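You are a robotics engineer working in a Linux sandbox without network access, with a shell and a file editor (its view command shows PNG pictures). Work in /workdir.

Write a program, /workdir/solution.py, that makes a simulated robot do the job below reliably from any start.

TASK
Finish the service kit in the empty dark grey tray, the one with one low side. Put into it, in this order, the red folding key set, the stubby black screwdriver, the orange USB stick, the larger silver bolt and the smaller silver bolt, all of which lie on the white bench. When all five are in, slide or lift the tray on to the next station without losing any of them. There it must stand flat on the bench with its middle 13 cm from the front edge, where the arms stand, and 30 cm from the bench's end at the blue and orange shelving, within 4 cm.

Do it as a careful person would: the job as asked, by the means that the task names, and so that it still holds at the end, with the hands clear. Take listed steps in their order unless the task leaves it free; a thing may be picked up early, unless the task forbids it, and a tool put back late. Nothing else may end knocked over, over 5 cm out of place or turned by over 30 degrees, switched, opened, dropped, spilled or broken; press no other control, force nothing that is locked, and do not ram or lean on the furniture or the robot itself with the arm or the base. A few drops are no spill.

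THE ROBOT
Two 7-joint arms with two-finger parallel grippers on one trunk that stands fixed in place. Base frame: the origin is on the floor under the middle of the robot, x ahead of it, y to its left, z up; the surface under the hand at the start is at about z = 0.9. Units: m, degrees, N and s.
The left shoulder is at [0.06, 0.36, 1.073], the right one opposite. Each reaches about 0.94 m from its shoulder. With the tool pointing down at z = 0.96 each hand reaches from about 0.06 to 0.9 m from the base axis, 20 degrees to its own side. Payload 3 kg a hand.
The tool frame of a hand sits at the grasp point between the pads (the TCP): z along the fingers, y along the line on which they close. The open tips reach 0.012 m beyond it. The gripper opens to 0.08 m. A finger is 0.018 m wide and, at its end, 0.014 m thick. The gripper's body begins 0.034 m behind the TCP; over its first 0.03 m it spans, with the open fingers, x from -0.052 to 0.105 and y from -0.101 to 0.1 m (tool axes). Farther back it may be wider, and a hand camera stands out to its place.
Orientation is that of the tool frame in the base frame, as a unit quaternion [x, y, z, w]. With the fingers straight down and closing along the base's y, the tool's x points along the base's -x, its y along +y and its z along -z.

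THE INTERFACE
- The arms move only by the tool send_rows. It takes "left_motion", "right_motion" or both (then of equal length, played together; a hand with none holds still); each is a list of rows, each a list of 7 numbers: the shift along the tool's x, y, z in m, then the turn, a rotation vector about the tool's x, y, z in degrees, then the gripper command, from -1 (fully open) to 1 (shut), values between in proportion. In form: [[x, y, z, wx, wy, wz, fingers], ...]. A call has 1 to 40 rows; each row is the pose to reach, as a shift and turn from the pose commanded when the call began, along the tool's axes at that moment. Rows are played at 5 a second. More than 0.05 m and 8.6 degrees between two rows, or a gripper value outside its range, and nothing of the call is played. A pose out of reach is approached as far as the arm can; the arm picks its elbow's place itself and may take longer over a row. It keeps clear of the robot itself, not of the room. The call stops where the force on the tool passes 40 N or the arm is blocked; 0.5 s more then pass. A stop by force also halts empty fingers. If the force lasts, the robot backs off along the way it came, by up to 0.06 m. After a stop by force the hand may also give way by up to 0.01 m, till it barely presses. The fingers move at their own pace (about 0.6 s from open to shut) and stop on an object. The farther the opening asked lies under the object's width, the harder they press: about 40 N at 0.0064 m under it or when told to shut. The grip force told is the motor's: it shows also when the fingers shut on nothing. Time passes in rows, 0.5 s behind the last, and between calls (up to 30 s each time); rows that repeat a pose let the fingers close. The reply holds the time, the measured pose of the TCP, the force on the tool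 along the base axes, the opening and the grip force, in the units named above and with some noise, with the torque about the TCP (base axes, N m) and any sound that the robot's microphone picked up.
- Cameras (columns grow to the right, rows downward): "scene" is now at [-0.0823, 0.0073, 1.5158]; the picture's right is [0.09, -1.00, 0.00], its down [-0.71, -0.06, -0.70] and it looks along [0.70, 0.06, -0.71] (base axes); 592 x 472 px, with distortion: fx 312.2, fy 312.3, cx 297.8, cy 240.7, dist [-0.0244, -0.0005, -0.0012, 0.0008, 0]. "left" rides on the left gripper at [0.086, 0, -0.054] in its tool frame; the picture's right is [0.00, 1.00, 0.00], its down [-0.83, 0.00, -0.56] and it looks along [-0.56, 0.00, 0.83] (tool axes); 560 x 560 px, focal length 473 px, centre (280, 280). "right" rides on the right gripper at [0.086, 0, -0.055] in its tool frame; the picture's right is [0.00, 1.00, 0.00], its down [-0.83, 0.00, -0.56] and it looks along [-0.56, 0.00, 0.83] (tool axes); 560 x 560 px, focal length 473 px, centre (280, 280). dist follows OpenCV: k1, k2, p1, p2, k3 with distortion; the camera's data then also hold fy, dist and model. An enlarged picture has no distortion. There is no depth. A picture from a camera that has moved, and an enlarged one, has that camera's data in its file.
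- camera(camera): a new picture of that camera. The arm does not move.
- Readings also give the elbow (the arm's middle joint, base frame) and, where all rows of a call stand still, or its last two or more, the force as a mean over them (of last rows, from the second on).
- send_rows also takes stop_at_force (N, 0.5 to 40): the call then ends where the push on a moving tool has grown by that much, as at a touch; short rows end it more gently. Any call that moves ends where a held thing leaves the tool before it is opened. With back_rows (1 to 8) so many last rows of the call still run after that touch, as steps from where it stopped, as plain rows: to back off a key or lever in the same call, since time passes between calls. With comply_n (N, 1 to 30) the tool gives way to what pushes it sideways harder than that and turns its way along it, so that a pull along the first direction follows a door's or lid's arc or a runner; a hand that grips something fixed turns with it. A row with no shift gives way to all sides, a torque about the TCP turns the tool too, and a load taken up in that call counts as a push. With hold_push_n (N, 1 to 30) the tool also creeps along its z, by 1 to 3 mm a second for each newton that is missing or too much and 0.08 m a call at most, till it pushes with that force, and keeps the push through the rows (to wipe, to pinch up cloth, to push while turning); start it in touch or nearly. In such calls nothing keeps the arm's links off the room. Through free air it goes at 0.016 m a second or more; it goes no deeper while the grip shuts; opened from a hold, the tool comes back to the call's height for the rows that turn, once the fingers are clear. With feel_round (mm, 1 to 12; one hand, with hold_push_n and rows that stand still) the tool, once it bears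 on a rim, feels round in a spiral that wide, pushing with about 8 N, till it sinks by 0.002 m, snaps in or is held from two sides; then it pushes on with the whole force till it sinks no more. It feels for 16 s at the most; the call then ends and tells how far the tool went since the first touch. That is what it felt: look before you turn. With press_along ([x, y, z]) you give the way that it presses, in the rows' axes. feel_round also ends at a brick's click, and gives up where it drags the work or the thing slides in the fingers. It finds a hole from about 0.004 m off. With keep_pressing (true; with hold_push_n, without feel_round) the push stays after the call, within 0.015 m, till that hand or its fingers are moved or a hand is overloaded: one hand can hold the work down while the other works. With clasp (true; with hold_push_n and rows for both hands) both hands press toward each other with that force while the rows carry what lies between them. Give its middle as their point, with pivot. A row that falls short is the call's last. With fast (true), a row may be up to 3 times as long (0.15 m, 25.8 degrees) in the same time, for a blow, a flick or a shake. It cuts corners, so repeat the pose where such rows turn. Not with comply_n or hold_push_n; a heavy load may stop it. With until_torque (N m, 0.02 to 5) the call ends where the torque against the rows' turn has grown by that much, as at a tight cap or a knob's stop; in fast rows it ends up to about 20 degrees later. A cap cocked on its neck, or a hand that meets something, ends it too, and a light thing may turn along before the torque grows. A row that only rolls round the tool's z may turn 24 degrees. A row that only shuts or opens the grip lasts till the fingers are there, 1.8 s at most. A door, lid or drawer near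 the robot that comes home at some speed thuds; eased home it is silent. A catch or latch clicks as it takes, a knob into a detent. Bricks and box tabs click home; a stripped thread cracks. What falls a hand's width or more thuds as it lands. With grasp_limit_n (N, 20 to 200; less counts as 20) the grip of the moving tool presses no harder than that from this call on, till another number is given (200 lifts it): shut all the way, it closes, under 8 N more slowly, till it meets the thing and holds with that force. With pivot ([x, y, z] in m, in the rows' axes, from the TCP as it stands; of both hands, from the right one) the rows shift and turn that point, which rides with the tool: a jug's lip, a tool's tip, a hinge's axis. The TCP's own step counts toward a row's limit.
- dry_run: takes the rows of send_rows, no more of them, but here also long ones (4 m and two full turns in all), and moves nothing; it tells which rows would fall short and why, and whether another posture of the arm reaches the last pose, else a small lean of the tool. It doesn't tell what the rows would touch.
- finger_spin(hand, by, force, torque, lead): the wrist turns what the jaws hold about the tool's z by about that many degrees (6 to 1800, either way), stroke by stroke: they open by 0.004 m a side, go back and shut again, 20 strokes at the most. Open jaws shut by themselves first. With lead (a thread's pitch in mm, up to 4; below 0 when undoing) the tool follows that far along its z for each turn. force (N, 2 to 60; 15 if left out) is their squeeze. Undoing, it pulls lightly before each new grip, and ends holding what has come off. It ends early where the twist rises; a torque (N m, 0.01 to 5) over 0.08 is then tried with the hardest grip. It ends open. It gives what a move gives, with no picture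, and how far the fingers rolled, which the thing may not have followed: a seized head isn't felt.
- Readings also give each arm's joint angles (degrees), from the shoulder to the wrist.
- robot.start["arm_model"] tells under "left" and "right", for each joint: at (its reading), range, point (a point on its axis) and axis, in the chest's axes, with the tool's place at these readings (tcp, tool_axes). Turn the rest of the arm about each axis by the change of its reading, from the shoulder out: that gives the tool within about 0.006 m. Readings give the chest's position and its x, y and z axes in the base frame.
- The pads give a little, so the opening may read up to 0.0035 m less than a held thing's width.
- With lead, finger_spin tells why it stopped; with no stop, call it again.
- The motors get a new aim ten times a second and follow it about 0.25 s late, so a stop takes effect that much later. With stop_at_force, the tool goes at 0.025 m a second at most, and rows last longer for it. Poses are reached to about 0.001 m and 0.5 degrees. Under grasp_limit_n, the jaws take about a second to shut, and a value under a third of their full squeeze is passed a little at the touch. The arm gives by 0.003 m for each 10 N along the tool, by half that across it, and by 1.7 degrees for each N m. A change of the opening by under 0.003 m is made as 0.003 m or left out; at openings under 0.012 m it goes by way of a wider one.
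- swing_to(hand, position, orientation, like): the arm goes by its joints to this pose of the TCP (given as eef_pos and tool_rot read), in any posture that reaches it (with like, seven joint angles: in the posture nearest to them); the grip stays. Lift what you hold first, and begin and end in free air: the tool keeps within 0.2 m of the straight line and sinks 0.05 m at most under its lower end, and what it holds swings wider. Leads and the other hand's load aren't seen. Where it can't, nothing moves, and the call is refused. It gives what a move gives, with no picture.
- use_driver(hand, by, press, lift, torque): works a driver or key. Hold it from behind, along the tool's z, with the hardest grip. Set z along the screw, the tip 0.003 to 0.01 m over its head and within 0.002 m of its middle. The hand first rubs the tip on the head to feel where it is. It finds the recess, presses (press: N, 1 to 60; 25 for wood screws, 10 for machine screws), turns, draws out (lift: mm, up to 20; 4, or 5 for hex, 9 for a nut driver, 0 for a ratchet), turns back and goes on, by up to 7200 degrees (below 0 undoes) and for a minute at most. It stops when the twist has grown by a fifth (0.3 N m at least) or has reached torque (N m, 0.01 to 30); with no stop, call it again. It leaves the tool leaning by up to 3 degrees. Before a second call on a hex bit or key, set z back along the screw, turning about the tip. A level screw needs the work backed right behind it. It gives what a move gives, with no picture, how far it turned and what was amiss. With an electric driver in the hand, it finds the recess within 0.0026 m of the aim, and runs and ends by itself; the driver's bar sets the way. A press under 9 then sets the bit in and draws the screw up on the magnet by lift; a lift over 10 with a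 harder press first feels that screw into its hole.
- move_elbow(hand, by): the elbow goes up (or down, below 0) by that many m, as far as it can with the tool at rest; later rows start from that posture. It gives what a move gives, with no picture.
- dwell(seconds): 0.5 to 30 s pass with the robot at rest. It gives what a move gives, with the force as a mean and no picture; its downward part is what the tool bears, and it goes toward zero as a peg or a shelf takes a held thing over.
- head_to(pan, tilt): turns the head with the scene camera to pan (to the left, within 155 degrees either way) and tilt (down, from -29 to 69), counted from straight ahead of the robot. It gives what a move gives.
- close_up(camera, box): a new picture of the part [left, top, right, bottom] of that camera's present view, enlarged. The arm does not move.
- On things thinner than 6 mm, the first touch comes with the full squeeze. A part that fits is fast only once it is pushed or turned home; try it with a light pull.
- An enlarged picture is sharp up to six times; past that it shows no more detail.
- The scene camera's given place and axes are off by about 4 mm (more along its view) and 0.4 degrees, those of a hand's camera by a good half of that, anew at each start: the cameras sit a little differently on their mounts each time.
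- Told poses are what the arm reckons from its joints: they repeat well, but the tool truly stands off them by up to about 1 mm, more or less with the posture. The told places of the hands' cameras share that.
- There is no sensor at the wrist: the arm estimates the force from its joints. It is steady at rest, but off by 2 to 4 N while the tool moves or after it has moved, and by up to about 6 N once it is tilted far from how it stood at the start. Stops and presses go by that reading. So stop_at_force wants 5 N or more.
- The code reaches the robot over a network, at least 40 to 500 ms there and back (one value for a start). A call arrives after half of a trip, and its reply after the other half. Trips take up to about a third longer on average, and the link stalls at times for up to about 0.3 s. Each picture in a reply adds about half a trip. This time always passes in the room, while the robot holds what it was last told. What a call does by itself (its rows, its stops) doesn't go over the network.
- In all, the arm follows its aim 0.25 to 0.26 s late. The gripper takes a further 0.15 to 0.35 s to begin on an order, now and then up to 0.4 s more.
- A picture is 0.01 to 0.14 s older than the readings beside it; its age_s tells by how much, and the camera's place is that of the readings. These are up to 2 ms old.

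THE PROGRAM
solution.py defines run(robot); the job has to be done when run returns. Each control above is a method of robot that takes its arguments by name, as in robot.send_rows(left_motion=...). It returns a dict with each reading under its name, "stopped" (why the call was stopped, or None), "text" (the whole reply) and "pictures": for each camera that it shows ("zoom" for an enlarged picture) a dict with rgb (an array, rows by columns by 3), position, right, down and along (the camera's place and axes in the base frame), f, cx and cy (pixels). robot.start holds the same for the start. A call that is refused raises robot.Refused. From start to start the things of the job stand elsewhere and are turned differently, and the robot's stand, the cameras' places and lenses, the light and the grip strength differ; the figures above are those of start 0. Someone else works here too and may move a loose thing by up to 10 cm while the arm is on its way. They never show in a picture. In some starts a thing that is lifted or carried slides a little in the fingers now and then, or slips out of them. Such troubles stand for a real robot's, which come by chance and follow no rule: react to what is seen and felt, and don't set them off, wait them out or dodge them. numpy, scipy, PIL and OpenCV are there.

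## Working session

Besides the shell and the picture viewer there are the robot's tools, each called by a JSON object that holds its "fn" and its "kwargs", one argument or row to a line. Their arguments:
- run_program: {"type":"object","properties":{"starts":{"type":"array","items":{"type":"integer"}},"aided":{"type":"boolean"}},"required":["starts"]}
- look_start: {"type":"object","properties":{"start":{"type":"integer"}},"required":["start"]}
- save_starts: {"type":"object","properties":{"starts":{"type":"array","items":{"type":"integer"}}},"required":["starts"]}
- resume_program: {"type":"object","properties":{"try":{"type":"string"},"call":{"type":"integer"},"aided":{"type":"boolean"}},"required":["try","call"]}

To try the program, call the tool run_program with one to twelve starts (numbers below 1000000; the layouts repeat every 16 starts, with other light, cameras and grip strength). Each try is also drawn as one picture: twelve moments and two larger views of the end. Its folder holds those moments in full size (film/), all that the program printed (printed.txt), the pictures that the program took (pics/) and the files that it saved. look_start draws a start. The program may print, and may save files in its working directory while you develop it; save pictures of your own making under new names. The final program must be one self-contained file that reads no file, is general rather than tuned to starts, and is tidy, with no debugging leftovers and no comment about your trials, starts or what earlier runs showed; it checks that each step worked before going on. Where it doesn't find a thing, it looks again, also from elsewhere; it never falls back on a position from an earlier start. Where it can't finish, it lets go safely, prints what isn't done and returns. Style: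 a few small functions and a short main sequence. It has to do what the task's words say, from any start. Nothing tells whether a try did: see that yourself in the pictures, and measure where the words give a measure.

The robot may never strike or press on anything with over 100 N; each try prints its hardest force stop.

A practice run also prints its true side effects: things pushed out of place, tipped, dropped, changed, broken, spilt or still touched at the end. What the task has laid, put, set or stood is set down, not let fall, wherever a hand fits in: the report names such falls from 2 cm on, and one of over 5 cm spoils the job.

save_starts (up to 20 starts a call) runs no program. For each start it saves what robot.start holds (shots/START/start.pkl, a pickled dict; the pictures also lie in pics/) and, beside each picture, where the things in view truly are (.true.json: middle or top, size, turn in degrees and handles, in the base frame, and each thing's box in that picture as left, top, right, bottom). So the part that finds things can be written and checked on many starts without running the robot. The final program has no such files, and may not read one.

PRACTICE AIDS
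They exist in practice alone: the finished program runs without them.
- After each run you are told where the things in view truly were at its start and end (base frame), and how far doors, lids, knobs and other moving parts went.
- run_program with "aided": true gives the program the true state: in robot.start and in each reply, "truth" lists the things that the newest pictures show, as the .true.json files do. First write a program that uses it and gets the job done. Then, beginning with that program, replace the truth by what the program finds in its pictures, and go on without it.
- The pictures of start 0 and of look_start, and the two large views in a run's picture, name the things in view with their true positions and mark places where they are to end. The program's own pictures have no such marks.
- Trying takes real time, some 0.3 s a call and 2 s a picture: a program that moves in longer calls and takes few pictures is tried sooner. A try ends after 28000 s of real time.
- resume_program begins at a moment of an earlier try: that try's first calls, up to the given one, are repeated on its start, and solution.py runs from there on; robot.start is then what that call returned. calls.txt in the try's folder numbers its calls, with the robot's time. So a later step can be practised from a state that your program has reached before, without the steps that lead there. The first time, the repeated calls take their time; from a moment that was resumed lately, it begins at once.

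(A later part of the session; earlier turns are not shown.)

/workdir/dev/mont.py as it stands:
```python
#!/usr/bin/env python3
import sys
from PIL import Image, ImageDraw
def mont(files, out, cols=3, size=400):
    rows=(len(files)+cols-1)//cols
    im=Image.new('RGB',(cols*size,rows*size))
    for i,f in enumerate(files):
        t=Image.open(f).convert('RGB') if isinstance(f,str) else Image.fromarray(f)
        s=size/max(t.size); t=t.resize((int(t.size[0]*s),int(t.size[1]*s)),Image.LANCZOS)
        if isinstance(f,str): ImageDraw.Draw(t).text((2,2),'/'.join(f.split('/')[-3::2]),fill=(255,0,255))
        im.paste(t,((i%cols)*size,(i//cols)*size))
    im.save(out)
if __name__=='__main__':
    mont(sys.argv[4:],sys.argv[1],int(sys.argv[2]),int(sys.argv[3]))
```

{"fn": "run_program", "kwargs": {
  "starts": [9010,9027,9045,9063,9084,9101]
}}

```text
start 9010: the program ran to its end; ended at 225 s after 115 calls; force stops 0; side effects: none; picture: runs/026_start9010/film.png
truly, at the start (base frame, m): folding key set middle [0.658, -0.28, 0.908], turned 104.0 degrees; catch tray middle [0.557, 0.124, 0.916], turned 98.0 degrees; stubby screwdriver middle [0.564, -0.288, 0.916], turned 98.0 degrees; usb stick middle [0.826, 0.115, 0.904], turned -70.0 degrees; large bolt middle [0.581, -0.085, 0.907], turned -31.0 degrees; small bolt middle [0.661, 0.057, 0.905], turned 160.0 degrees; bench front strip top [0.605, -0.22, 0.9], turned -90.0 degrees; thick folding key middle [0.65, -0.273, 0.912], turned to -0.0 degrees (shut 0.0, open 180.0); middle folding key middle [0.657, -0.271, 0.912], turned to -0.0 degrees (shut 0.0, open 180.0); thin folding key middle [0.663, -0.27, 0.912], turned to -0.0 degrees (shut 0.0, open 180.0); green cube middle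 [0.85, -0.072, 0.915], turned -100.0 degrees; red cube middle [0.85, -0.025, 0.915], turned -89.0 degrees; yellow cube middle [0.85, 0.022, 0.915], turned -102.0 degrees; green cube middle [0.908, -0.072, 0.915], turned -85.0 degrees; yellow cube middle [0.908, -0.025, 0.915], turned -98.0 degrees; spares tray middle [0.91, -0.025, 0.912], turned -90.0 degrees
truly, at the end (base frame, m): folding key set middle [0.607, 0.278, 0.91], turned -172.0 degrees; catch tray middle [0.597, 0.328, 0.916], turned 98.0 degrees; stubby screwdriver middle [0.59, 0.372, 0.919], turned 8.0 degrees; usb stick middle [0.601, 0.324, 0.907], turned -172.0 degrees; large bolt middle [0.633, 0.331, 0.909], turned 6.0 degrees; small bolt middle [0.563, 0.319, 0.907], turned -174.0 degrees; bench front strip top [0.605, -0.22, 0.9], turned -90.0 degrees; thin folding key middle [0.597, 0.284, 0.915], turned to -0.0 degrees (shut 0.0, open 180.0); middle folding key middle [0.598, 0.278, 0.915], turned to -0.0 degrees (shut 0.0, open 180.0); thick folding key middle [0.599, 0.271, 0.915], turned to -0.0 degrees (shut 0.0, open 180.0); fibreboard offcut middle [0.803, 0.213, 0.903], turned -125.0 degrees; marker pen middle [0.8, 0.49, 0.909], turned -78.0 degrees; hex key middle [0.87, 0.38, 0.902], turned -110.0 degrees; fibreboard offcut middle [0.923, 0.161, 0.903], turned -70.0 degrees; yellow cube middle [0.85, 0.022, 0.915], turned -102.0 degrees; blue cube middle [0.908, 0.022, 0.915], turned -87.0 degrees
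truly, parts that move: thick folding key turns from 0 (shut) to 180 (open) degrees: -0 at the start, -0 to -0 on the way, -0 at the end; middle folding key turns from 0 (shut) to 180 (open) degrees: -0 at the start, -0 to -0 on the way, -0 at the end; thin folding key turns from 0 (shut) to 180 (open) degrees: -0 at the start, -0 to -0 on the way, -0 at the end
The tray is at the station. All five things are in it.

start 9027: the program ran to its end; ended at 235 s after 108 calls; force stops 0; side effects: none; picture: runs/026_start9027/film.png
truly, at the start (base frame, m): folding key set middle [0.57, -0.346, 0.908], turned -9.0 degrees; catch tray middle [0.507, -0.016, 0.916], turned -141.0 degrees; stubby screwdriver middle [0.539, -0.286, 0.916], turned 178.0 degrees; usb stick middle [0.726, 0.115, 0.904], turned -70.0 degrees; large bolt middle [0.479, -0.204, 0.907], turned -169.0 degrees; small bolt middle [0.462, 0.383, 0.905], turned 118.0 degrees; bench front strip top [0.505, -0.22, 0.9], turned -90.0 degrees; fibreboard offcut middle [0.703, 0.214, 0.903], turned -125.0 degrees; thick folding key middle [0.579, -0.342, 0.912], turned to -0.0 degrees (shut 0.0, open 180.0); middle folding key middle [0.578, -0.349, 0.912], turned to -0.0 degrees (shut 0.0, open 180.0); thin folding key middle [0.577, -0.355, 0.912], turned to -0.0 degrees (shut 0.0, open 180.0); hex key middle [0.77, 0.38, 0.902], turned -110.0 degrees; fibreboard offcut middle [0.823, 0.162, 0.903], turned -70.0 degrees; yellow cube middle [0.75, 0.022, 0.915], turned -102.0 degrees; blue cube middle [0.808, 0.022, 0.915], turned -87.0 degrees; red cube middle [0.75, -0.025, 0.915], turned -89.0 degrees
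truly, at the end (base frame, m): folding key set middle [0.546, 0.361, 0.91], turned 130.0 degrees; catch tray middle [0.504, 0.331, 0.916], turned -141.0 degrees; stubby screwdriver middle [0.471, 0.301, 0.919], turned -51.0 degrees; usb stick middle [0.512, 0.329, 0.907], turned -51.0 degrees; large bolt middle [0.488, 0.358, 0.909], turned -51.0 degrees; small bolt middle [0.529, 0.308, 0.907], turned 132.0 degrees; bench front strip top [0.505, -0.22, 0.9], turned -90.0 degrees; thick folding key middle [0.536, 0.363, 0.915], turned to -0.0 degrees (shut 0.0, open 180.0); middle folding key middle [0.542, 0.368, 0.915], turned to -0.0 degrees (shut 0.0, open 180.0); thin folding key middle [0.546, 0.372, 0.915], turned to -0.0 degrees (shut 0.0, open 180.0); fibreboard offcut middle [0.703, 0.214, 0.903], turned -125.0 degrees; hex key middle [0.77, 0.38, 0.902], turned -110.0 degrees; marker pen middle [0.7, 0.49, 0.909], turned -78.0 degrees; fibreboard offcut middle [0.823, 0.162, 0.903], turned -70.0 degrees; yellow cube middle [0.75, 0.022, 0.915], turned -102.0 degrees; red cube middle [0.75, -0.025, 0.915], turned -89.0 degrees
truly, parts that move: thick folding key turns from 0 (shut) to 180 (open) degrees: -0 at the start, -0 to -0 on the way, -0 at the end; middle folding key turns from 0 (shut) to 180 (open) degrees: -0 at the start, -0 to -0 on the way, -0 at the end; thin folding key turns from 0 (shut) to 180 (open) degrees: -0 at the start, -0 to -0 on the way, -0 at the end; top pedestal drawer slides from 0 (shut) to 455 (open) mm: 0 at the start, 0 to 0 on the way, 0 at the end
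The tray is at the station. All five things are in it.

start 9045: the program ran to its end; ended at 235 s after 106 calls; force stops 0; side effects: none; picture: runs/026_start9045/film.png
truly, at the start (base frame, m): folding key set middle [0.48, -0.34, 0.908], turned -125.0 degrees; catch tray middle [0.58, -0.077, 0.916], turned 88.0 degrees; stubby screwdriver middle [0.659, -0.335, 0.916], turned -156.0 degrees; usb stick middle [0.776, 0.065, 0.904], turned -70.0 degrees; large bolt middle [0.493, -0.181, 0.907], turned -31.0 degrees; small bolt middle [0.625, 0.065, 0.905], turned -163.0 degrees; bench front strip top [0.555, -0.27, 0.9], turned -90.0 degrees; thin folding key middle [0.469, -0.343, 0.912], turned to -0.0 degrees (shut 0.0, open 180.0); middle folding key middle [0.474, -0.346, 0.912], turned to -0.0 degrees (shut 0.0, open 180.0); thick folding key middle [0.48, -0.351, 0.912], turned to -0.0 degrees (shut 0.0, open 180.0); fibreboard offcut middle [0.753, 0.164, 0.903], turned -125.0 degrees; hex key middle [0.82, 0.33, 0.902], turned -110.0 degrees; fibreboard offcut middle [0.873, 0.112, 0.903], turned -70.0 degrees; yellow cube middle [0.8, -0.028, 0.915], turned -102.0 degrees; marker pen middle [0.75, 0.44, 0.909], turned -78.0 degrees; blue cube middle [0.858, -0.028, 0.915], turned -87.0 degrees
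truly, at the end (base frame, m): folding key set middle [0.553, 0.23, 0.91], turned 178.0 degrees; catch tray middle [0.551, 0.281, 0.916], turned 88.0 degrees; stubby screwdriver middle [0.554, 0.318, 0.919], turned -168.0 degrees; usb stick middle [0.539, 0.275, 0.907], turned 178.0 degrees; large bolt middle [0.584, 0.271, 0.909], turned -2.0 degrees; small bolt middle [0.514, 0.278, 0.907], turned 178.0 degrees; bench front strip top [0.555, -0.27, 0.9], turned -90.0 degrees; thin folding key middle [0.545, 0.238, 0.915], turned to -0.0 degrees (shut 0.0, open 180.0); middle folding key middle [0.545, 0.232, 0.915], turned to -0.0 degrees (shut 0.0, open 180.0); thick folding key middle [0.544, 0.224, 0.915], turned to -0.0 degrees (shut 0.0, open 180.0); fibreboard offcut middle [0.753, 0.164, 0.903], turned -125.0 degrees; hex key middle [0.82, 0.33, 0.902], turned -110.0 degrees; marker pen middle [0.75, 0.44, 0.909], turned -78.0 degrees; fibreboard offcut middle [0.873, 0.112, 0.903], turned -70.0 degrees; yellow cube middle [0.8, -0.028, 0.915], turned -102.0 degrees; blue cube middle [0.858, -0.028, 0.915], turned -87.0 degrees
truly, parts that move: thin folding key turns from 0 (shut) to 180 (open) degrees: -0 at the start, -0 to -0 on the way, -0 at the end; middle folding key turns from 0 (shut) to 180 (open) degrees: -0 at the start, -0 to -0 on the way, -0 at the end; thick folding key turns from 0 (shut) to 180 (open) degrees: -0 at the start, -0 to -0 on the way, -0 at the end
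The tray is at the station. All five things are in it.

start 9063: the program ran to its end; ended at 304 s after 146 calls; force stops 0; side effects: none; picture: runs/026_start9063/film.png
truly, at the start (base frame, m): folding key set middle [0.63, -0.085, 0.908], turned 174.0 degrees; catch tray middle [0.536, 0.038, 0.916], turned -2.0 degrees; stubby screwdriver middle [0.475, -0.356, 0.916], turned -49.0 degrees; usb stick middle [0.776, 0.165, 0.904], turned -70.0 degrees; large bolt middle [0.654, -0.254, 0.907], turned 136.0 degrees; small bolt middle [0.674, 0.395, 0.905], turned 71.0 degrees; bench front strip top [0.555, -0.17, 0.9], turned -90.0 degrees; thick folding key middle [0.621, -0.09, 0.912], turned to -0.0 degrees (shut 0.0, open 180.0); middle folding key middle [0.621, -0.083, 0.912], turned to -0.0 degrees (shut 0.0, open 180.0); thin folding key middle [0.622, -0.077, 0.912], turned to -0.0 degrees (shut 0.0, open 180.0); fibreboard offcut middle [0.753, 0.263, 0.903], turned -125.0 degrees; motor plug middle [0.913, -0.302, 0.96], turned -92.0 degrees; green cube middle [0.8, -0.022, 0.915], turned -100.0 degrees; hex key middle [0.82, 0.43, 0.902], turned -110.0 degrees; marker pen middle [0.75, 0.54, 0.909], turned -78.0 degrees; red cube middle [0.8, 0.025, 0.915], turned -89.0 degrees
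truly, at the end (base frame, m): folding key set middle [0.502, 0.38, 0.91], turned 88.0 degrees; catch tray middle [0.552, 0.38, 0.916], turned -2.0 degrees; stubby screwdriver middle [0.598, 0.379, 0.919], turned -90.0 degrees; usb stick middle [0.55, 0.379, 0.907], turned -92.0 degrees; large bolt middle [0.547, 0.349, 0.909], turned 93.0 degrees; small bolt middle [0.548, 0.41, 0.907], turned -94.0 degrees; bench front strip top [0.555, -0.17, 0.9], turned -90.0 degrees; thin folding key middle [0.509, 0.388, 0.915], turned to -0.0 degrees (shut 0.0, open 180.0); middle folding key middle [0.503, 0.388, 0.915], turned to -0.0 degrees (shut 0.0, open 180.0); thick folding key middle [0.496, 0.389, 0.915], turned to -0.0 degrees (shut 0.0, open 180.0); fibreboard offcut middle [0.753, 0.263, 0.903], turned -125.0 degrees; hex key middle [0.82, 0.43, 0.902], turned -110.0 degrees; marker pen middle [0.75, 0.54, 0.909], turned -78.0 degrees; fibreboard offcut middle [0.873, 0.211, 0.903], turned -70.0 degrees; yellow cube middle [0.8, 0.072, 0.915], turned -102.0 degrees; blue cube middle [0.858, 0.072, 0.915], turned -87.0 degrees
truly, parts that move: thick folding key turns from 0 (shut) to 180 (open) degrees: -0 at the start, -0 to -0 on the way, -0 at the end; middle folding key turns from 0 (shut) to 180 (open) degrees: -0 at the start, -0 to -0 on the way, -0 at the end; thin folding key turns from 0 (shut) to 180 (open) degrees: -0 at the start, -0 to -0 on the way, -0 at the end
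The screwdriver slipped out of the fingers.
The larger bolt slipped out of the fingers.
The tray is at the station. All five things are in it.

start 9084: the program ran to its end; ended at 228 s after 109 calls; force stops 0; side effects: none; picture: runs/026_start9084/film.png
truly, at the start (base frame, m): folding key set middle [0.639, -0.206, 0.908], turned 4.0 degrees; catch tray middle [0.506, 0.078, 0.916], turned 4.0 degrees; stubby screwdriver middle [0.51, -0.323, 0.916], turned 11.0 degrees; usb stick middle [0.776, 0.115, 0.904], turned -70.0 degrees; large bolt middle [0.472, -0.161, 0.907], turned -55.0 degrees; bench front strip top [0.555, -0.22, 0.9], turned -90.0 degrees; thick folding key middle [0.647, -0.199, 0.912], turned to -0.0 degrees (shut 0.0, open 180.0); middle folding key middle [0.648, -0.207, 0.912], turned to -0.0 degrees (shut 0.0, open 180.0); thin folding key middle [0.648, -0.213, 0.912], turned to -0.0 degrees (shut 0.0, open 180.0); fibreboard offcut middle [0.753, 0.213, 0.903], turned -125.0 degrees; hex key middle [0.82, 0.38, 0.902], turned -110.0 degrees; fibreboard offcut middle [0.873, 0.161, 0.903], turned -70.0 degrees; marker pen middle [0.75, 0.49, 0.909], turned -78.0 degrees; yellow cube middle [0.8, 0.022, 0.915], turned -102.0 degrees; green cube middle [0.8, -0.072, 0.915], turned -100.0 degrees; red cube middle [0.8, -0.025, 0.915], turned -89.0 degrees
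truly, at the end (base frame, m): folding key set middle [0.497, 0.326, 0.91], turned 94.0 degrees; catch tray middle [0.549, 0.33, 0.916], turned 4.0 degrees; stubby screwdriver middle [0.592, 0.334, 0.919], turned 93.0 degrees; usb stick middle [0.543, 0.331, 0.907], turned -86.0 degrees; large bolt middle [0.545, 0.296, 0.909], turned -87.0 degrees; small bolt middle [0.543, 0.366, 0.907], turned 93.0 degrees; bench front strip top [0.555, -0.22, 0.9], turned -90.0 degrees; thin folding key middle [0.504, 0.334, 0.915], turned to -0.0 degrees (shut 0.0, open 180.0); middle folding key middle [0.498, 0.334, 0.915], turned to -0.0 degrees (shut 0.0, open 180.0); thick folding key middle [0.49, 0.334, 0.915], turned to -0.0 degrees (shut 0.0, open 180.0); fibreboard offcut middle [0.753, 0.213, 0.903], turned -125.0 degrees; hex key middle [0.82, 0.38, 0.902], turned -110.0 degrees; marker pen middle [0.75, 0.49, 0.909], turned -78.0 degrees; fibreboard offcut middle [0.873, 0.161, 0.903], turned -70.0 degrees; yellow cube middle [0.8, 0.022, 0.915], turned -102.0 degrees; blue cube middle [0.858, 0.022, 0.915], turned -87.0 degrees
truly, parts that move: thick folding key turns from 0 (shut) to 180 (open) degrees: -0 at the start, -0 to -0 on the way, -0 at the end; middle folding key turns from 0 (shut) to 180 (open) degrees: -0 at the start, -0 to -0 on the way, -0 at the end; thin folding key turns from 0 (shut) to 180 (open) degrees: -0 at the start, -0 to -0 on the way, -0 at the end
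The tray is at the station. All five things are in it.

start 9101: the program ran to its end; ended at 238 s after 120 calls; force stops 0; side effects: none; picture: runs/026_start9101/film.png
truly, at the start (base frame, m): folding key set middle [0.519, -0.12, 0.908], turned 44.0 degrees; catch tray middle [0.501, 0.076, 0.916], turned 38.0 degrees; stubby screwdriver middle [0.471, -0.238, 0.916], turned -104.0 degrees; usb stick middle [0.776, 0.115, 0.904], turned -70.0 degrees; large bolt middle [0.67, -0.07, 0.907], turned -87.0 degrees; small bolt middle [0.569, 0.4, 0.905], turned 124.0 degrees; bench front strip top [0.555, -0.22, 0.9], turned -90.0 degrees; thin folding key middle [0.53, -0.119, 0.912], turned to -0.0 degrees (shut 0.0, open 180.0); middle folding key middle [0.526, -0.115, 0.912], turned to -0.0 degrees (shut 0.0, open 180.0); thick folding key middle [0.521, -0.11, 0.912], turned to -0.0 degrees (shut 0.0, open 180.0); green cube middle [0.8, -0.072, 0.915], turned -100.0 degrees; red cube middle [0.8, -0.025, 0.915], turned -89.0 degrees; yellow cube middle [0.8, 0.022, 0.915], turned -102.0 degrees; green cube middle [0.858, -0.072, 0.915], turned -85.0 degrees; fibreboard offcut middle [0.753, 0.213, 0.903], turned -125.0 degrees; yellow cube middle [0.858, -0.025, 0.915], turned -98.0 degrees
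truly, at the end (base frame, m): folding key set middle [0.51, 0.298, 0.91], turned 127.0 degrees; catch tray middle [0.55, 0.33, 0.916], turned 38.0 degrees; stubby screwdriver middle [0.587, 0.356, 0.919], turned -53.0 degrees; usb stick middle [0.548, 0.324, 0.907], turned -52.0 degrees; large bolt middle [0.527, 0.346, 0.909], turned -60.0 degrees; small bolt middle [0.568, 0.301, 0.907], turned 126.0 degrees; bench front strip top [0.555, -0.22, 0.9], turned -90.0 degrees; thin folding key middle [0.511, 0.309, 0.915], turned to -0.0 degrees (shut 0.0, open 180.0); middle folding key middle [0.506, 0.306, 0.915], turned to -0.0 degrees (shut 0.0, open 180.0); thick folding key middle [0.5, 0.301, 0.915], turned to -0.0 degrees (shut 0.0, open 180.0); fibreboard offcut middle [0.753, 0.213, 0.903], turned -125.0 degrees; hex key middle [0.82, 0.38, 0.902], turned -110.0 degrees; marker pen middle [0.75, 0.49, 0.909], turned -78.0 degrees; fibreboard offcut middle [0.873, 0.161, 0.903], turned -70.0 degrees; yellow cube middle [0.8, 0.022, 0.915], turned -102.0 degrees; red cube middle [0.8, -0.025, 0.915], turned -89.0 degrees
truly, parts that move: thin folding key turns from 0 (shut) to 180 (open) degrees: -0 at the start, -0 to -0 on the way, -0 at the end; middle folding key turns from 0 (shut) to 180 (open) degrees: -0 at the start, -0 to -0 on the way, -0 at the end; thick folding key turns from 0 (shut) to 180 (open) degrees: -0 at the start, -0 to -0 on the way, -0 at the end; top pedestal drawer slides from 0 (shut) to 455 (open) mm: 0 at the start, 0 to 0 on the way, 0 at the end
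The key set slipped out of the fingers.
The tray is at the station. All five things are in it.
```

{"fn": "run_program", "kwargs": {
  "starts": [11204,11222,11240,11259,11278,11295]
}}

```text
start 11204: the program ran to its end; ended at 312 s after 157 calls; force stops 0; side effects: none; picture: runs/027_start11204/film.png
truly, at the start (base frame, m): folding key set middle [0.552, -0.219, 0.908], turned 70.0 degrees; catch tray middle [0.597, 0.197, 0.916], turned 74.0 degrees; stubby screwdriver middle [0.575, -0.368, 0.916], turned -35.0 degrees; usb stick middle [0.826, 0.115, 0.904], turned -70.0 degrees; large bolt middle [0.702, -0.118, 0.907], turned -105.0 degrees; small bolt middle [0.644, 0.358, 0.905], turned 83.0 degrees; bench front strip top [0.605, -0.22, 0.9], turned -90.0 degrees; thick folding key middle [0.549, -0.209, 0.912], turned to -0.0 degrees (shut 0.0, open 180.0); middle folding key middle [0.556, -0.212, 0.912], turned to -0.0 degrees (shut 0.0, open 180.0); thin folding key middle [0.562, -0.214, 0.912], turned to -0.0 degrees (shut 0.0, open 180.0); green cube middle [0.85, -0.072, 0.915], turned -100.0 degrees; fibreboard offcut middle [0.803, 0.214, 0.903], turned -125.0 degrees
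truly, at the end (base frame, m): folding key set middle [0.589, 0.281, 0.91], turned 165.0 degrees; catch tray middle [0.601, 0.331, 0.916], turned 75.0 degrees; stubby screwdriver middle [0.612, 0.375, 0.919], turned -14.0 degrees; usb stick middle [0.603, 0.326, 0.907], turned 165.0 degrees; large bolt middle [0.634, 0.319, 0.909], turned -13.0 degrees; small bolt middle [0.565, 0.335, 0.907], turned 166.0 degrees; bench front strip top [0.605, -0.22, 0.9], turned -90.0 degrees; thin folding key middle [0.583, 0.291, 0.915], turned to -0.0 degrees (shut 0.0, open 180.0); middle folding key middle [0.581, 0.285, 0.915], turned to -0.0 degrees (shut 0.0, open 180.0); thick folding key middle [0.579, 0.278, 0.915], turned to -0.0 degrees (shut 0.0, open 180.0); fibreboard offcut middle [0.803, 0.214, 0.903], turned -125.0 degrees; hex key middle [0.87, 0.38, 0.902], turned -110.0 degrees; marker pen middle [0.8, 0.49, 0.909], turned -78.0 degrees; fibreboard offcut middle [0.923, 0.162, 0.903], turned -70.0 degrees; yellow cube middle [0.85, 0.022, 0.915], turned -102.0 degrees; blue cube middle [0.908, 0.022, 0.915], turned -87.0 degrees
truly, parts that move: thick folding key turns from 0 (shut) to 180 (open) degrees: -0 at the start, -0 to -0 on the way, -0 at the end; middle folding key turns from 0 (shut) to 180 (open) degrees: -0 at the start, -0 to -0 on the way, -0 at the end; thin folding key turns from 0 (shut) to 180 (open) degrees: -0 at the start, -0 to -0 on the way, -0 at the end; top pedestal drawer slides from 0 (shut) to 455 (open) mm: 0 at the start, 0 to 0 on the way, 0 at the end
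The tray is at the station. All five things are in it.

start 11222: the program ran to its end; ended at 228 s after 115 calls; force stops 0; side effects: none; picture: runs/027_start11222/film.png
truly, at the start (base frame, m): folding key set middle [0.406, -0.09, 0.908], turned -114.0 degrees; catch tray middle [0.524, 0.077, 0.916], turned 64.0 degrees; stubby screwdriver middle [0.553, -0.326, 0.916], turned -123.0 degrees; usb stick middle [0.726, 0.115, 0.904], turned -70.0 degrees; large bolt middle [0.445, -0.168, 0.907], turned -68.0 degrees; small bolt middle [0.417, 0.287, 0.905], turned -84.0 degrees; bench front strip top [0.505, -0.22, 0.9], turned -90.0 degrees; fibreboard offcut middle [0.703, 0.213, 0.903], turned -125.0 degrees; thick folding key middle [0.408, -0.1, 0.912], turned to -0.0 degrees (shut 0.0, open 180.0); middle folding key middle [0.401, -0.097, 0.912], turned to -0.0 degrees (shut 0.0, open 180.0); thin folding key middle [0.396, -0.094, 0.912], turned to -0.0 degrees (shut 0.0, open 180.0); hex key middle [0.77, 0.38, 0.902], turned -110.0 degrees; marker pen middle [0.7, 0.49, 0.909], turned -78.0 degrees; green cube middle [0.75, -0.072, 0.915], turned -100.0 degrees; fibreboard offcut middle [0.823, 0.161, 0.903], turned -70.0 degrees; red cube middle [0.75, -0.025, 0.915], turned -89.0 degrees
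truly, at the end (base frame, m): folding key set middle [0.48, 0.282, 0.91], turned 153.0 degrees; catch tray middle [0.501, 0.329, 0.916], turned 64.0 degrees; stubby screwdriver middle [0.522, 0.368, 0.919], turned 154.0 degrees; usb stick middle [0.494, 0.328, 0.907], turned 154.0 degrees; large bolt middle [0.526, 0.309, 0.909], turned -24.0 degrees; small bolt middle [0.468, 0.34, 0.907], turned -24.0 degrees; bench front strip top [0.505, -0.22, 0.9], turned -90.0 degrees; thin folding key middle [0.476, 0.293, 0.915], turned to -0.0 degrees (shut 0.0, open 180.0); middle folding key middle [0.473, 0.288, 0.915], turned to -0.0 degrees (shut 0.0, open 180.0); thick folding key middle [0.47, 0.281, 0.915], turned to -0.0 degrees (shut 0.0, open 180.0); fibreboard offcut middle [0.703, 0.213, 0.903], turned -125.0 degrees; hex key middle [0.77, 0.38, 0.902], turned -110.0 degrees; marker pen middle [0.7, 0.49, 0.909], turned -78.0 degrees; fibreboard offcut middle [0.823, 0.161, 0.903], turned -70.0 degrees; yellow cube middle [0.75, 0.022, 0.915], turned -102.0 degrees; blue cube middle [0.808, 0.022, 0.915], turned -87.0 degrees
truly, parts that move: thick folding key turns from 0 (shut) to 180 (open) degrees: -0 at the start, -0 to -0 on the way, -0 at the end; middle folding key turns from 0 (shut) to 180 (open) degrees: -0 at the start, -0 to -0 on the way, -0 at the end; thin folding key turns from 0 (shut) to 180 (open) degrees: -0 at the start, -0 to -0 on the way, -0 at the end
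The tray is at the station. All five things are in it.

start 11240: the program ran to its end; ended at 309 s after 124 calls; force stops 0; side effects: none; picture: runs/027_start11240/film.png
truly, at the start (base frame, m): folding key set middle [0.617, -0.353, 0.908], turned -21.0 degrees; catch tray middle [0.651, -0.019, 0.916], turned 146.0 degrees; stubby screwdriver middle [0.649, -0.454, 0.916], turned 132.0 degrees; usb stick middle [0.776, 0.115, 0.904], turned -70.0 degrees; large bolt middle [0.654, -0.251, 0.907], turned 123.0 degrees; small bolt middle [0.493, 0.311, 0.905], turned 2.0 degrees; bench front strip top [0.555, -0.22, 0.9], turned -90.0 degrees; thick folding key middle [0.627, -0.35, 0.912], turned to -0.0 degrees (shut 0.0, open 180.0); middle folding key middle [0.625, -0.357, 0.912], turned to -0.0 degrees (shut 0.0, open 180.0); thin folding key middle [0.623, -0.363, 0.912], turned to -0.0 degrees (shut 0.0, open 180.0); fibreboard offcut middle [0.753, 0.214, 0.903], turned -125.0 degrees; yellow cube middle [0.8, 0.022, 0.915], turned -102.0 degrees; red cube middle [0.8, -0.025, 0.915], turned -89.0 degrees; green cube middle [0.8, -0.072, 0.915], turned -100.0 degrees; blue cube middle [0.858, 0.022, 0.915], turned -87.0 degrees; fibreboard offcut middle [0.873, 0.162, 0.903], turned -70.0 degrees
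truly, at the end (base frame, m): folding key set middle [0.59, 0.298, 0.91], turned 58.0 degrees; catch tray middle [0.548, 0.329, 0.916], turned 147.0 degrees; stubby screwdriver middle [0.51, 0.352, 0.919], turned 58.0 degrees; usb stick middle [0.554, 0.325, 0.907], turned -124.0 degrees; large bolt middle [0.569, 0.354, 0.909], turned -125.0 degrees; small bolt middle [0.534, 0.297, 0.907], turned -123.0 degrees; bench front strip top [0.555, -0.22, 0.9], turned -90.0 degrees; middle folding key middle [0.595, 0.304, 0.915], turned to -0.0 degrees (shut 0.0, open 180.0); thick folding key middle [0.589, 0.308, 0.915], turned to -0.0 degrees (shut 0.0, open 180.0); thin folding key middle [0.601, 0.301, 0.915], turned to -0.0 degrees (shut 0.0, open 180.0); fibreboard offcut middle [0.753, 0.214, 0.903], turned -125.0 degrees; hex key middle [0.82, 0.38, 0.902], turned -110.0 degrees; marker pen middle [0.75, 0.49, 0.909], turned -78.0 degrees; fibreboard offcut middle [0.873, 0.162, 0.903], turned -70.0 degrees; yellow cube middle [0.8, 0.022, 0.915], turned -102.0 degrees; blue cube middle [0.858, 0.022, 0.915], turned -87.0 degrees
truly, parts that move: thick folding key turns from 0 (shut) to 180 (open) degrees: -0 at the start, -0 to -0 on the way, -0 at the end; middle folding key turns from 0 (shut) to 180 (open) degrees: -0 at the start, -0 to -0 on the way, -0 at the end; thin folding key turns from 0 (shut) to 180 (open) degrees: -0 at the start, -0 to -0 on the way, -0 at the end
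The tray is at the station. All five things are in it.

start 11259: the program ran to its end; ended at 235 s after 122 calls; force stops 0; side effects: none; picture: runs/027_start11259/film.png
truly, at the start (base frame, m): folding key set middle [0.681, -0.032, 0.908], turned 151.0 degrees; catch tray middle [0.541, 0.194, 0.916], turned -81.0 degrees; stubby screwdriver middle [0.605, -0.28, 0.916], turned -126.0 degrees; usb stick middle [0.776, 0.165, 0.904], turned -70.0 degrees; large bolt middle [0.501, -0.091, 0.907], turned -46.0 degrees; small bolt middle [0.624, 0.43, 0.905], turned 38.0 degrees; bench front strip top [0.555, -0.17, 0.9], turned -90.0 degrees; thick folding key middle [0.671, -0.034, 0.912], turned to -0.0 degrees (shut 0.0, open 180.0); middle folding key middle [0.675, -0.027, 0.912], turned to -0.0 degrees (shut 0.0, open 180.0); thin folding key middle [0.677, -0.022, 0.912], turned to -0.0 degrees (shut 0.0, open 180.0); green cube middle [0.8, -0.022, 0.915], turned -100.0 degrees; red cube middle [0.8, 0.025, 0.915], turned -89.0 degrees; yellow cube middle [0.8, 0.072, 0.915], turned -102.0 degrees; green cube middle [0.858, -0.022, 0.915], turned -85.0 degrees; yellow cube middle [0.858, 0.025, 0.915], turned -98.0 degrees; fibreboard offcut middle [0.753, 0.264, 0.903], turned -125.0 degrees
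truly, at the end (base frame, m): folding key set middle [0.548, 0.432, 0.91], turned -170.0 degrees; catch tray middle [0.553, 0.381, 0.916], turned -81.0 degrees; stubby screwdriver middle [0.561, 0.335, 0.919], turned -169.0 degrees; usb stick middle [0.551, 0.384, 0.907], turned -171.0 degrees; large bolt middle [0.584, 0.391, 0.909], turned 8.0 degrees; small bolt middle [0.516, 0.379, 0.907], turned -168.0 degrees; bench front strip top [0.555, -0.17, 0.9], turned -90.0 degrees; thick folding key middle [0.541, 0.425, 0.915], turned to -0.0 degrees (shut 0.0, open 180.0); middle folding key middle [0.54, 0.432, 0.915], turned to -0.0 degrees (shut 0.0, open 180.0); thin folding key middle [0.539, 0.438, 0.915], turned to -0.0 degrees (shut 0.0, open 180.0); fibreboard offcut middle [0.753, 0.264, 0.903], turned -125.0 degrees; marker pen middle [0.75, 0.54, 0.909], turned -78.0 degrees; hex key middle [0.82, 0.43, 0.902], turned -110.0 degrees; fibreboard offcut middle [0.873, 0.212, 0.903], turned -70.0 degrees; yellow cube middle [0.8, 0.072, 0.915], turned -102.0 degrees; blue cube middle [0.858, 0.072, 0.915], turned -87.0 degrees
truly, parts that move: thick folding key turns from 0 (shut) to 180 (open) degrees: -0 at the start, -0 to -0 on the way, -0 at the end; middle folding key turns from 0 (shut) to 180 (open) degrees: -0 at the start, -0 to -0 on the way, -0 at the end; thin folding key turns from 0 (shut) to 180 (open) degrees: -0 at the start, -0 to -0 on the way, -0 at the end
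The smaller bolt slipped out of the fingers.
The tray is at the station. All five things are in it.

start 11278: the program ran to its end; ended at 259 s after 125 calls; force stops 0; side effects: none; picture: runs/027_start11278/film.png
truly, at the start (base frame, m): folding key set middle [0.707, 0.092, 0.908], turned 67.0 degrees; catch tray middle [0.576, 0.169, 0.916], turned 87.0 degrees; stubby screwdriver middle [0.649, -0.052, 0.916], turned -146.0 degrees; usb stick middle [0.826, 0.115, 0.904], turned -70.0 degrees; large bolt middle [0.685, -0.333, 0.907], turned -6.0 degrees; small bolt middle [0.59, 0.029, 0.905], turned 96.0 degrees; bench front strip top [0.605, -0.22, 0.9], turned -90.0 degrees; thick folding key middle [0.704, 0.102, 0.912], turned to -0.0 degrees (shut 0.0, open 180.0); middle folding key middle [0.711, 0.099, 0.912], turned to -0.0 degrees (shut 0.0, open 180.0); thin folding key middle [0.717, 0.097, 0.912], turned to -0.0 degrees (shut 0.0, open 180.0); fibreboard offcut middle [0.803, 0.213, 0.903], turned -125.0 degrees; marker pen middle [0.8, 0.49, 0.909], turned -78.0 degrees; hex key middle [0.87, 0.38, 0.902], turned -110.0 degrees
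truly, at the end (base frame, m): folding key set middle [0.594, 0.279, 0.91], turned -3.0 degrees; catch tray middle [0.601, 0.33, 0.916], turned 87.0 degrees; stubby screwdriver middle [0.602, 0.36, 0.919], turned 178.0 degrees; usb stick middle [0.586, 0.325, 0.907], turned -3.0 degrees; large bolt middle [0.569, 0.327, 0.914], turned -4.0 degrees; small bolt middle [0.629, 0.32, 0.907], turned 56.0 degrees; bench front strip top [0.605, -0.22, 0.9], turned -90.0 degrees; thick folding key middle [0.602, 0.285, 0.915], turned to -0.0 degrees (shut 0.0, open 180.0); middle folding key middle [0.602, 0.277, 0.915], turned to -0.0 degrees (shut 0.0, open 180.0); thin folding key middle [0.602, 0.271, 0.915], turned to -0.0 degrees (shut 0.0, open 180.0); fibreboard offcut middle [0.803, 0.213, 0.903], turned -125.0 degrees; hex key middle [0.87, 0.38, 0.902], turned -110.0 degrees; marker pen middle [0.8, 0.49, 0.909], turned -78.0 degrees; fibreboard offcut middle [0.923, 0.161, 0.903], turned -70.0 degrees; yellow cube middle [0.85, 0.022, 0.915], turned -102.0 degrees; blue cube middle [0.908, 0.022, 0.915], turned -87.0 degrees
truly, parts that move: thick folding key turns from 0 (shut) to 180 (open) degrees: -0 at the start, -0 to -0 on the way, -0 at the end; middle folding key turns from 0 (shut) to 180 (open) degrees: -0 at the start, -0 to -0 on the way, -0 at the end; thin folding key turns from 0 (shut) to 180 (open) degrees: -0 at the start, -0 to -0 on the way, -0 at the end
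The tray is at the station. All five things are in it.

start 11295: the program ran to its end; ended at 240 s after 109 calls; force stops 0; side effects: none; picture: runs/027_start11295/film.png
truly, at the start (base frame, m): folding key set middle [0.455, -0.267, 0.908], turned 0.0 degrees; catch tray middle [0.56, 0.056, 0.916], turned 46.0 degrees; stubby screwdriver middle [0.557, -0.176, 0.916], turned -38.0 degrees; usb stick middle [0.776, 0.115, 0.904], turned -70.0 degrees; large bolt middle [0.464, -0.112, 0.907], turned -119.0 degrees; bench front strip top [0.555, -0.22, 0.9], turned -90.0 degrees; thick folding key middle [0.464, -0.261, 0.912], turned to -0.0 degrees (shut 0.0, open 180.0); middle folding key middle [0.464, -0.269, 0.912], turned to -0.0 degrees (shut 0.0, open 180.0); thin folding key middle [0.464, -0.275, 0.912], turned to -0.0 degrees (shut 0.0, open 180.0); fibreboard offcut middle [0.753, 0.213, 0.903], turned -125.0 degrees; green cube middle [0.8, -0.072, 0.915], turned -100.0 degrees; hex key middle [0.82, 0.38, 0.902], turned -110.0 degrees; red cube middle [0.8, -0.025, 0.915], turned -89.0 degrees; marker pen middle [0.75, 0.49, 0.909], turned -78.0 degrees; fibreboard offcut middle [0.873, 0.161, 0.903], turned -70.0 degrees; yellow cube middle [0.8, 0.022, 0.915], turned -102.0 degrees
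truly, at the end (base frame, m): folding key set middle [0.519, 0.289, 0.91], turned 136.0 degrees; catch tray middle [0.551, 0.33, 0.916], turned 46.0 degrees; stubby screwdriver middle [0.583, 0.362, 0.919], turned 135.0 degrees; usb stick middle [0.544, 0.328, 0.907], turned -44.0 degrees; large bolt middle [0.572, 0.302, 0.91], turned -41.0 degrees; small bolt middle [0.522, 0.35, 0.907], turned 137.0 degrees; bench front strip top [0.555, -0.22, 0.9], turned -90.0 degrees; thin folding key middle [0.518, 0.301, 0.915], turned to -0.0 degrees (shut 0.0, open 180.0); middle folding key middle [0.514, 0.296, 0.915], turned to -0.0 degrees (shut 0.0, open 180.0); thick folding key middle [0.509, 0.291, 0.915], turned to -0.0 degrees (shut 0.0, open 180.0); fibreboard offcut middle [0.753, 0.213, 0.903], turned -125.0 degrees; hex key middle [0.82, 0.38, 0.902], turned -110.0 degrees; marker pen middle [0.75, 0.49, 0.909], turned -78.0 degrees; fibreboard offcut middle [0.873, 0.161, 0.903], turned -70.0 degrees; yellow cube middle [0.8, 0.022, 0.915], turned -102.0 degrees; red cube middle [0.8, -0.025, 0.915], turned -89.0 degrees
truly, parts that move: thick folding key turns from 0 (shut) to 180 (open) degrees: -0 at the start, -0 to -0 on the way, -0 at the end; middle folding key turns from 0 (shut) to 180 (open) degrees: -0 at the start, -0 to -0 on the way, -0 at the end; thin folding key turns from 0 (shut) to 180 (open) degrees: -0 at the start, -0 to -0 on the way, -0 at the end
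The tray is at the station. All five things are in it.
```

```bash
cd /workdir && cmp solution.py dev/main_v026.py && for d in runs/026_* runs/027_*; do cmp solution.py $d/solution.py; done; python3 dev/mont.py /tmp/m.png 4 330 $(for d in runs/026_* runs/027_*; do ls $d/pics/*.png | tail -1; done)
```

```text
(no output)
```

View /tmp/m.png

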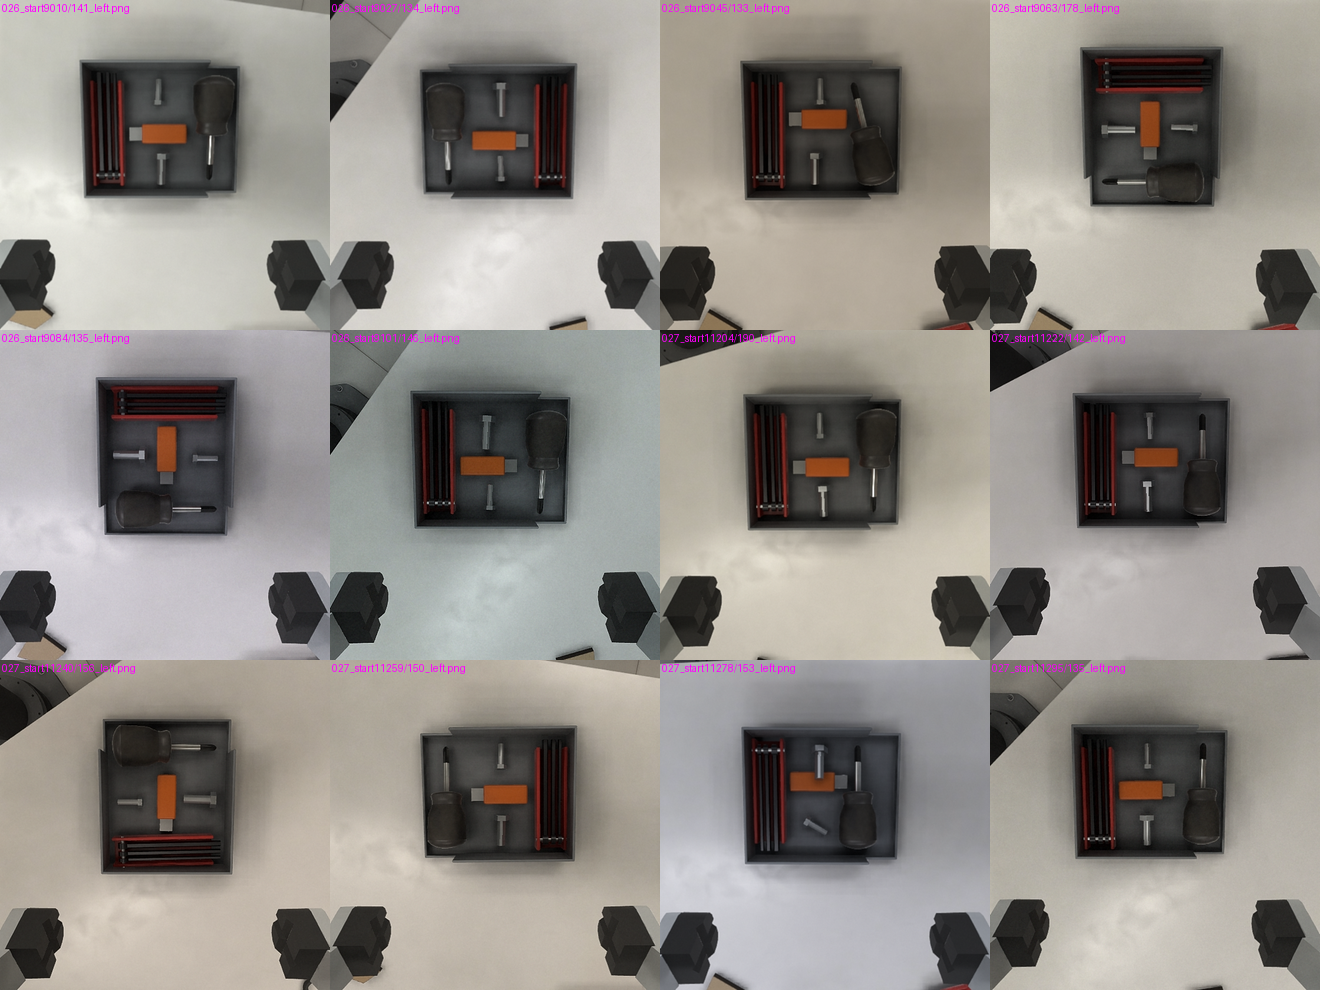

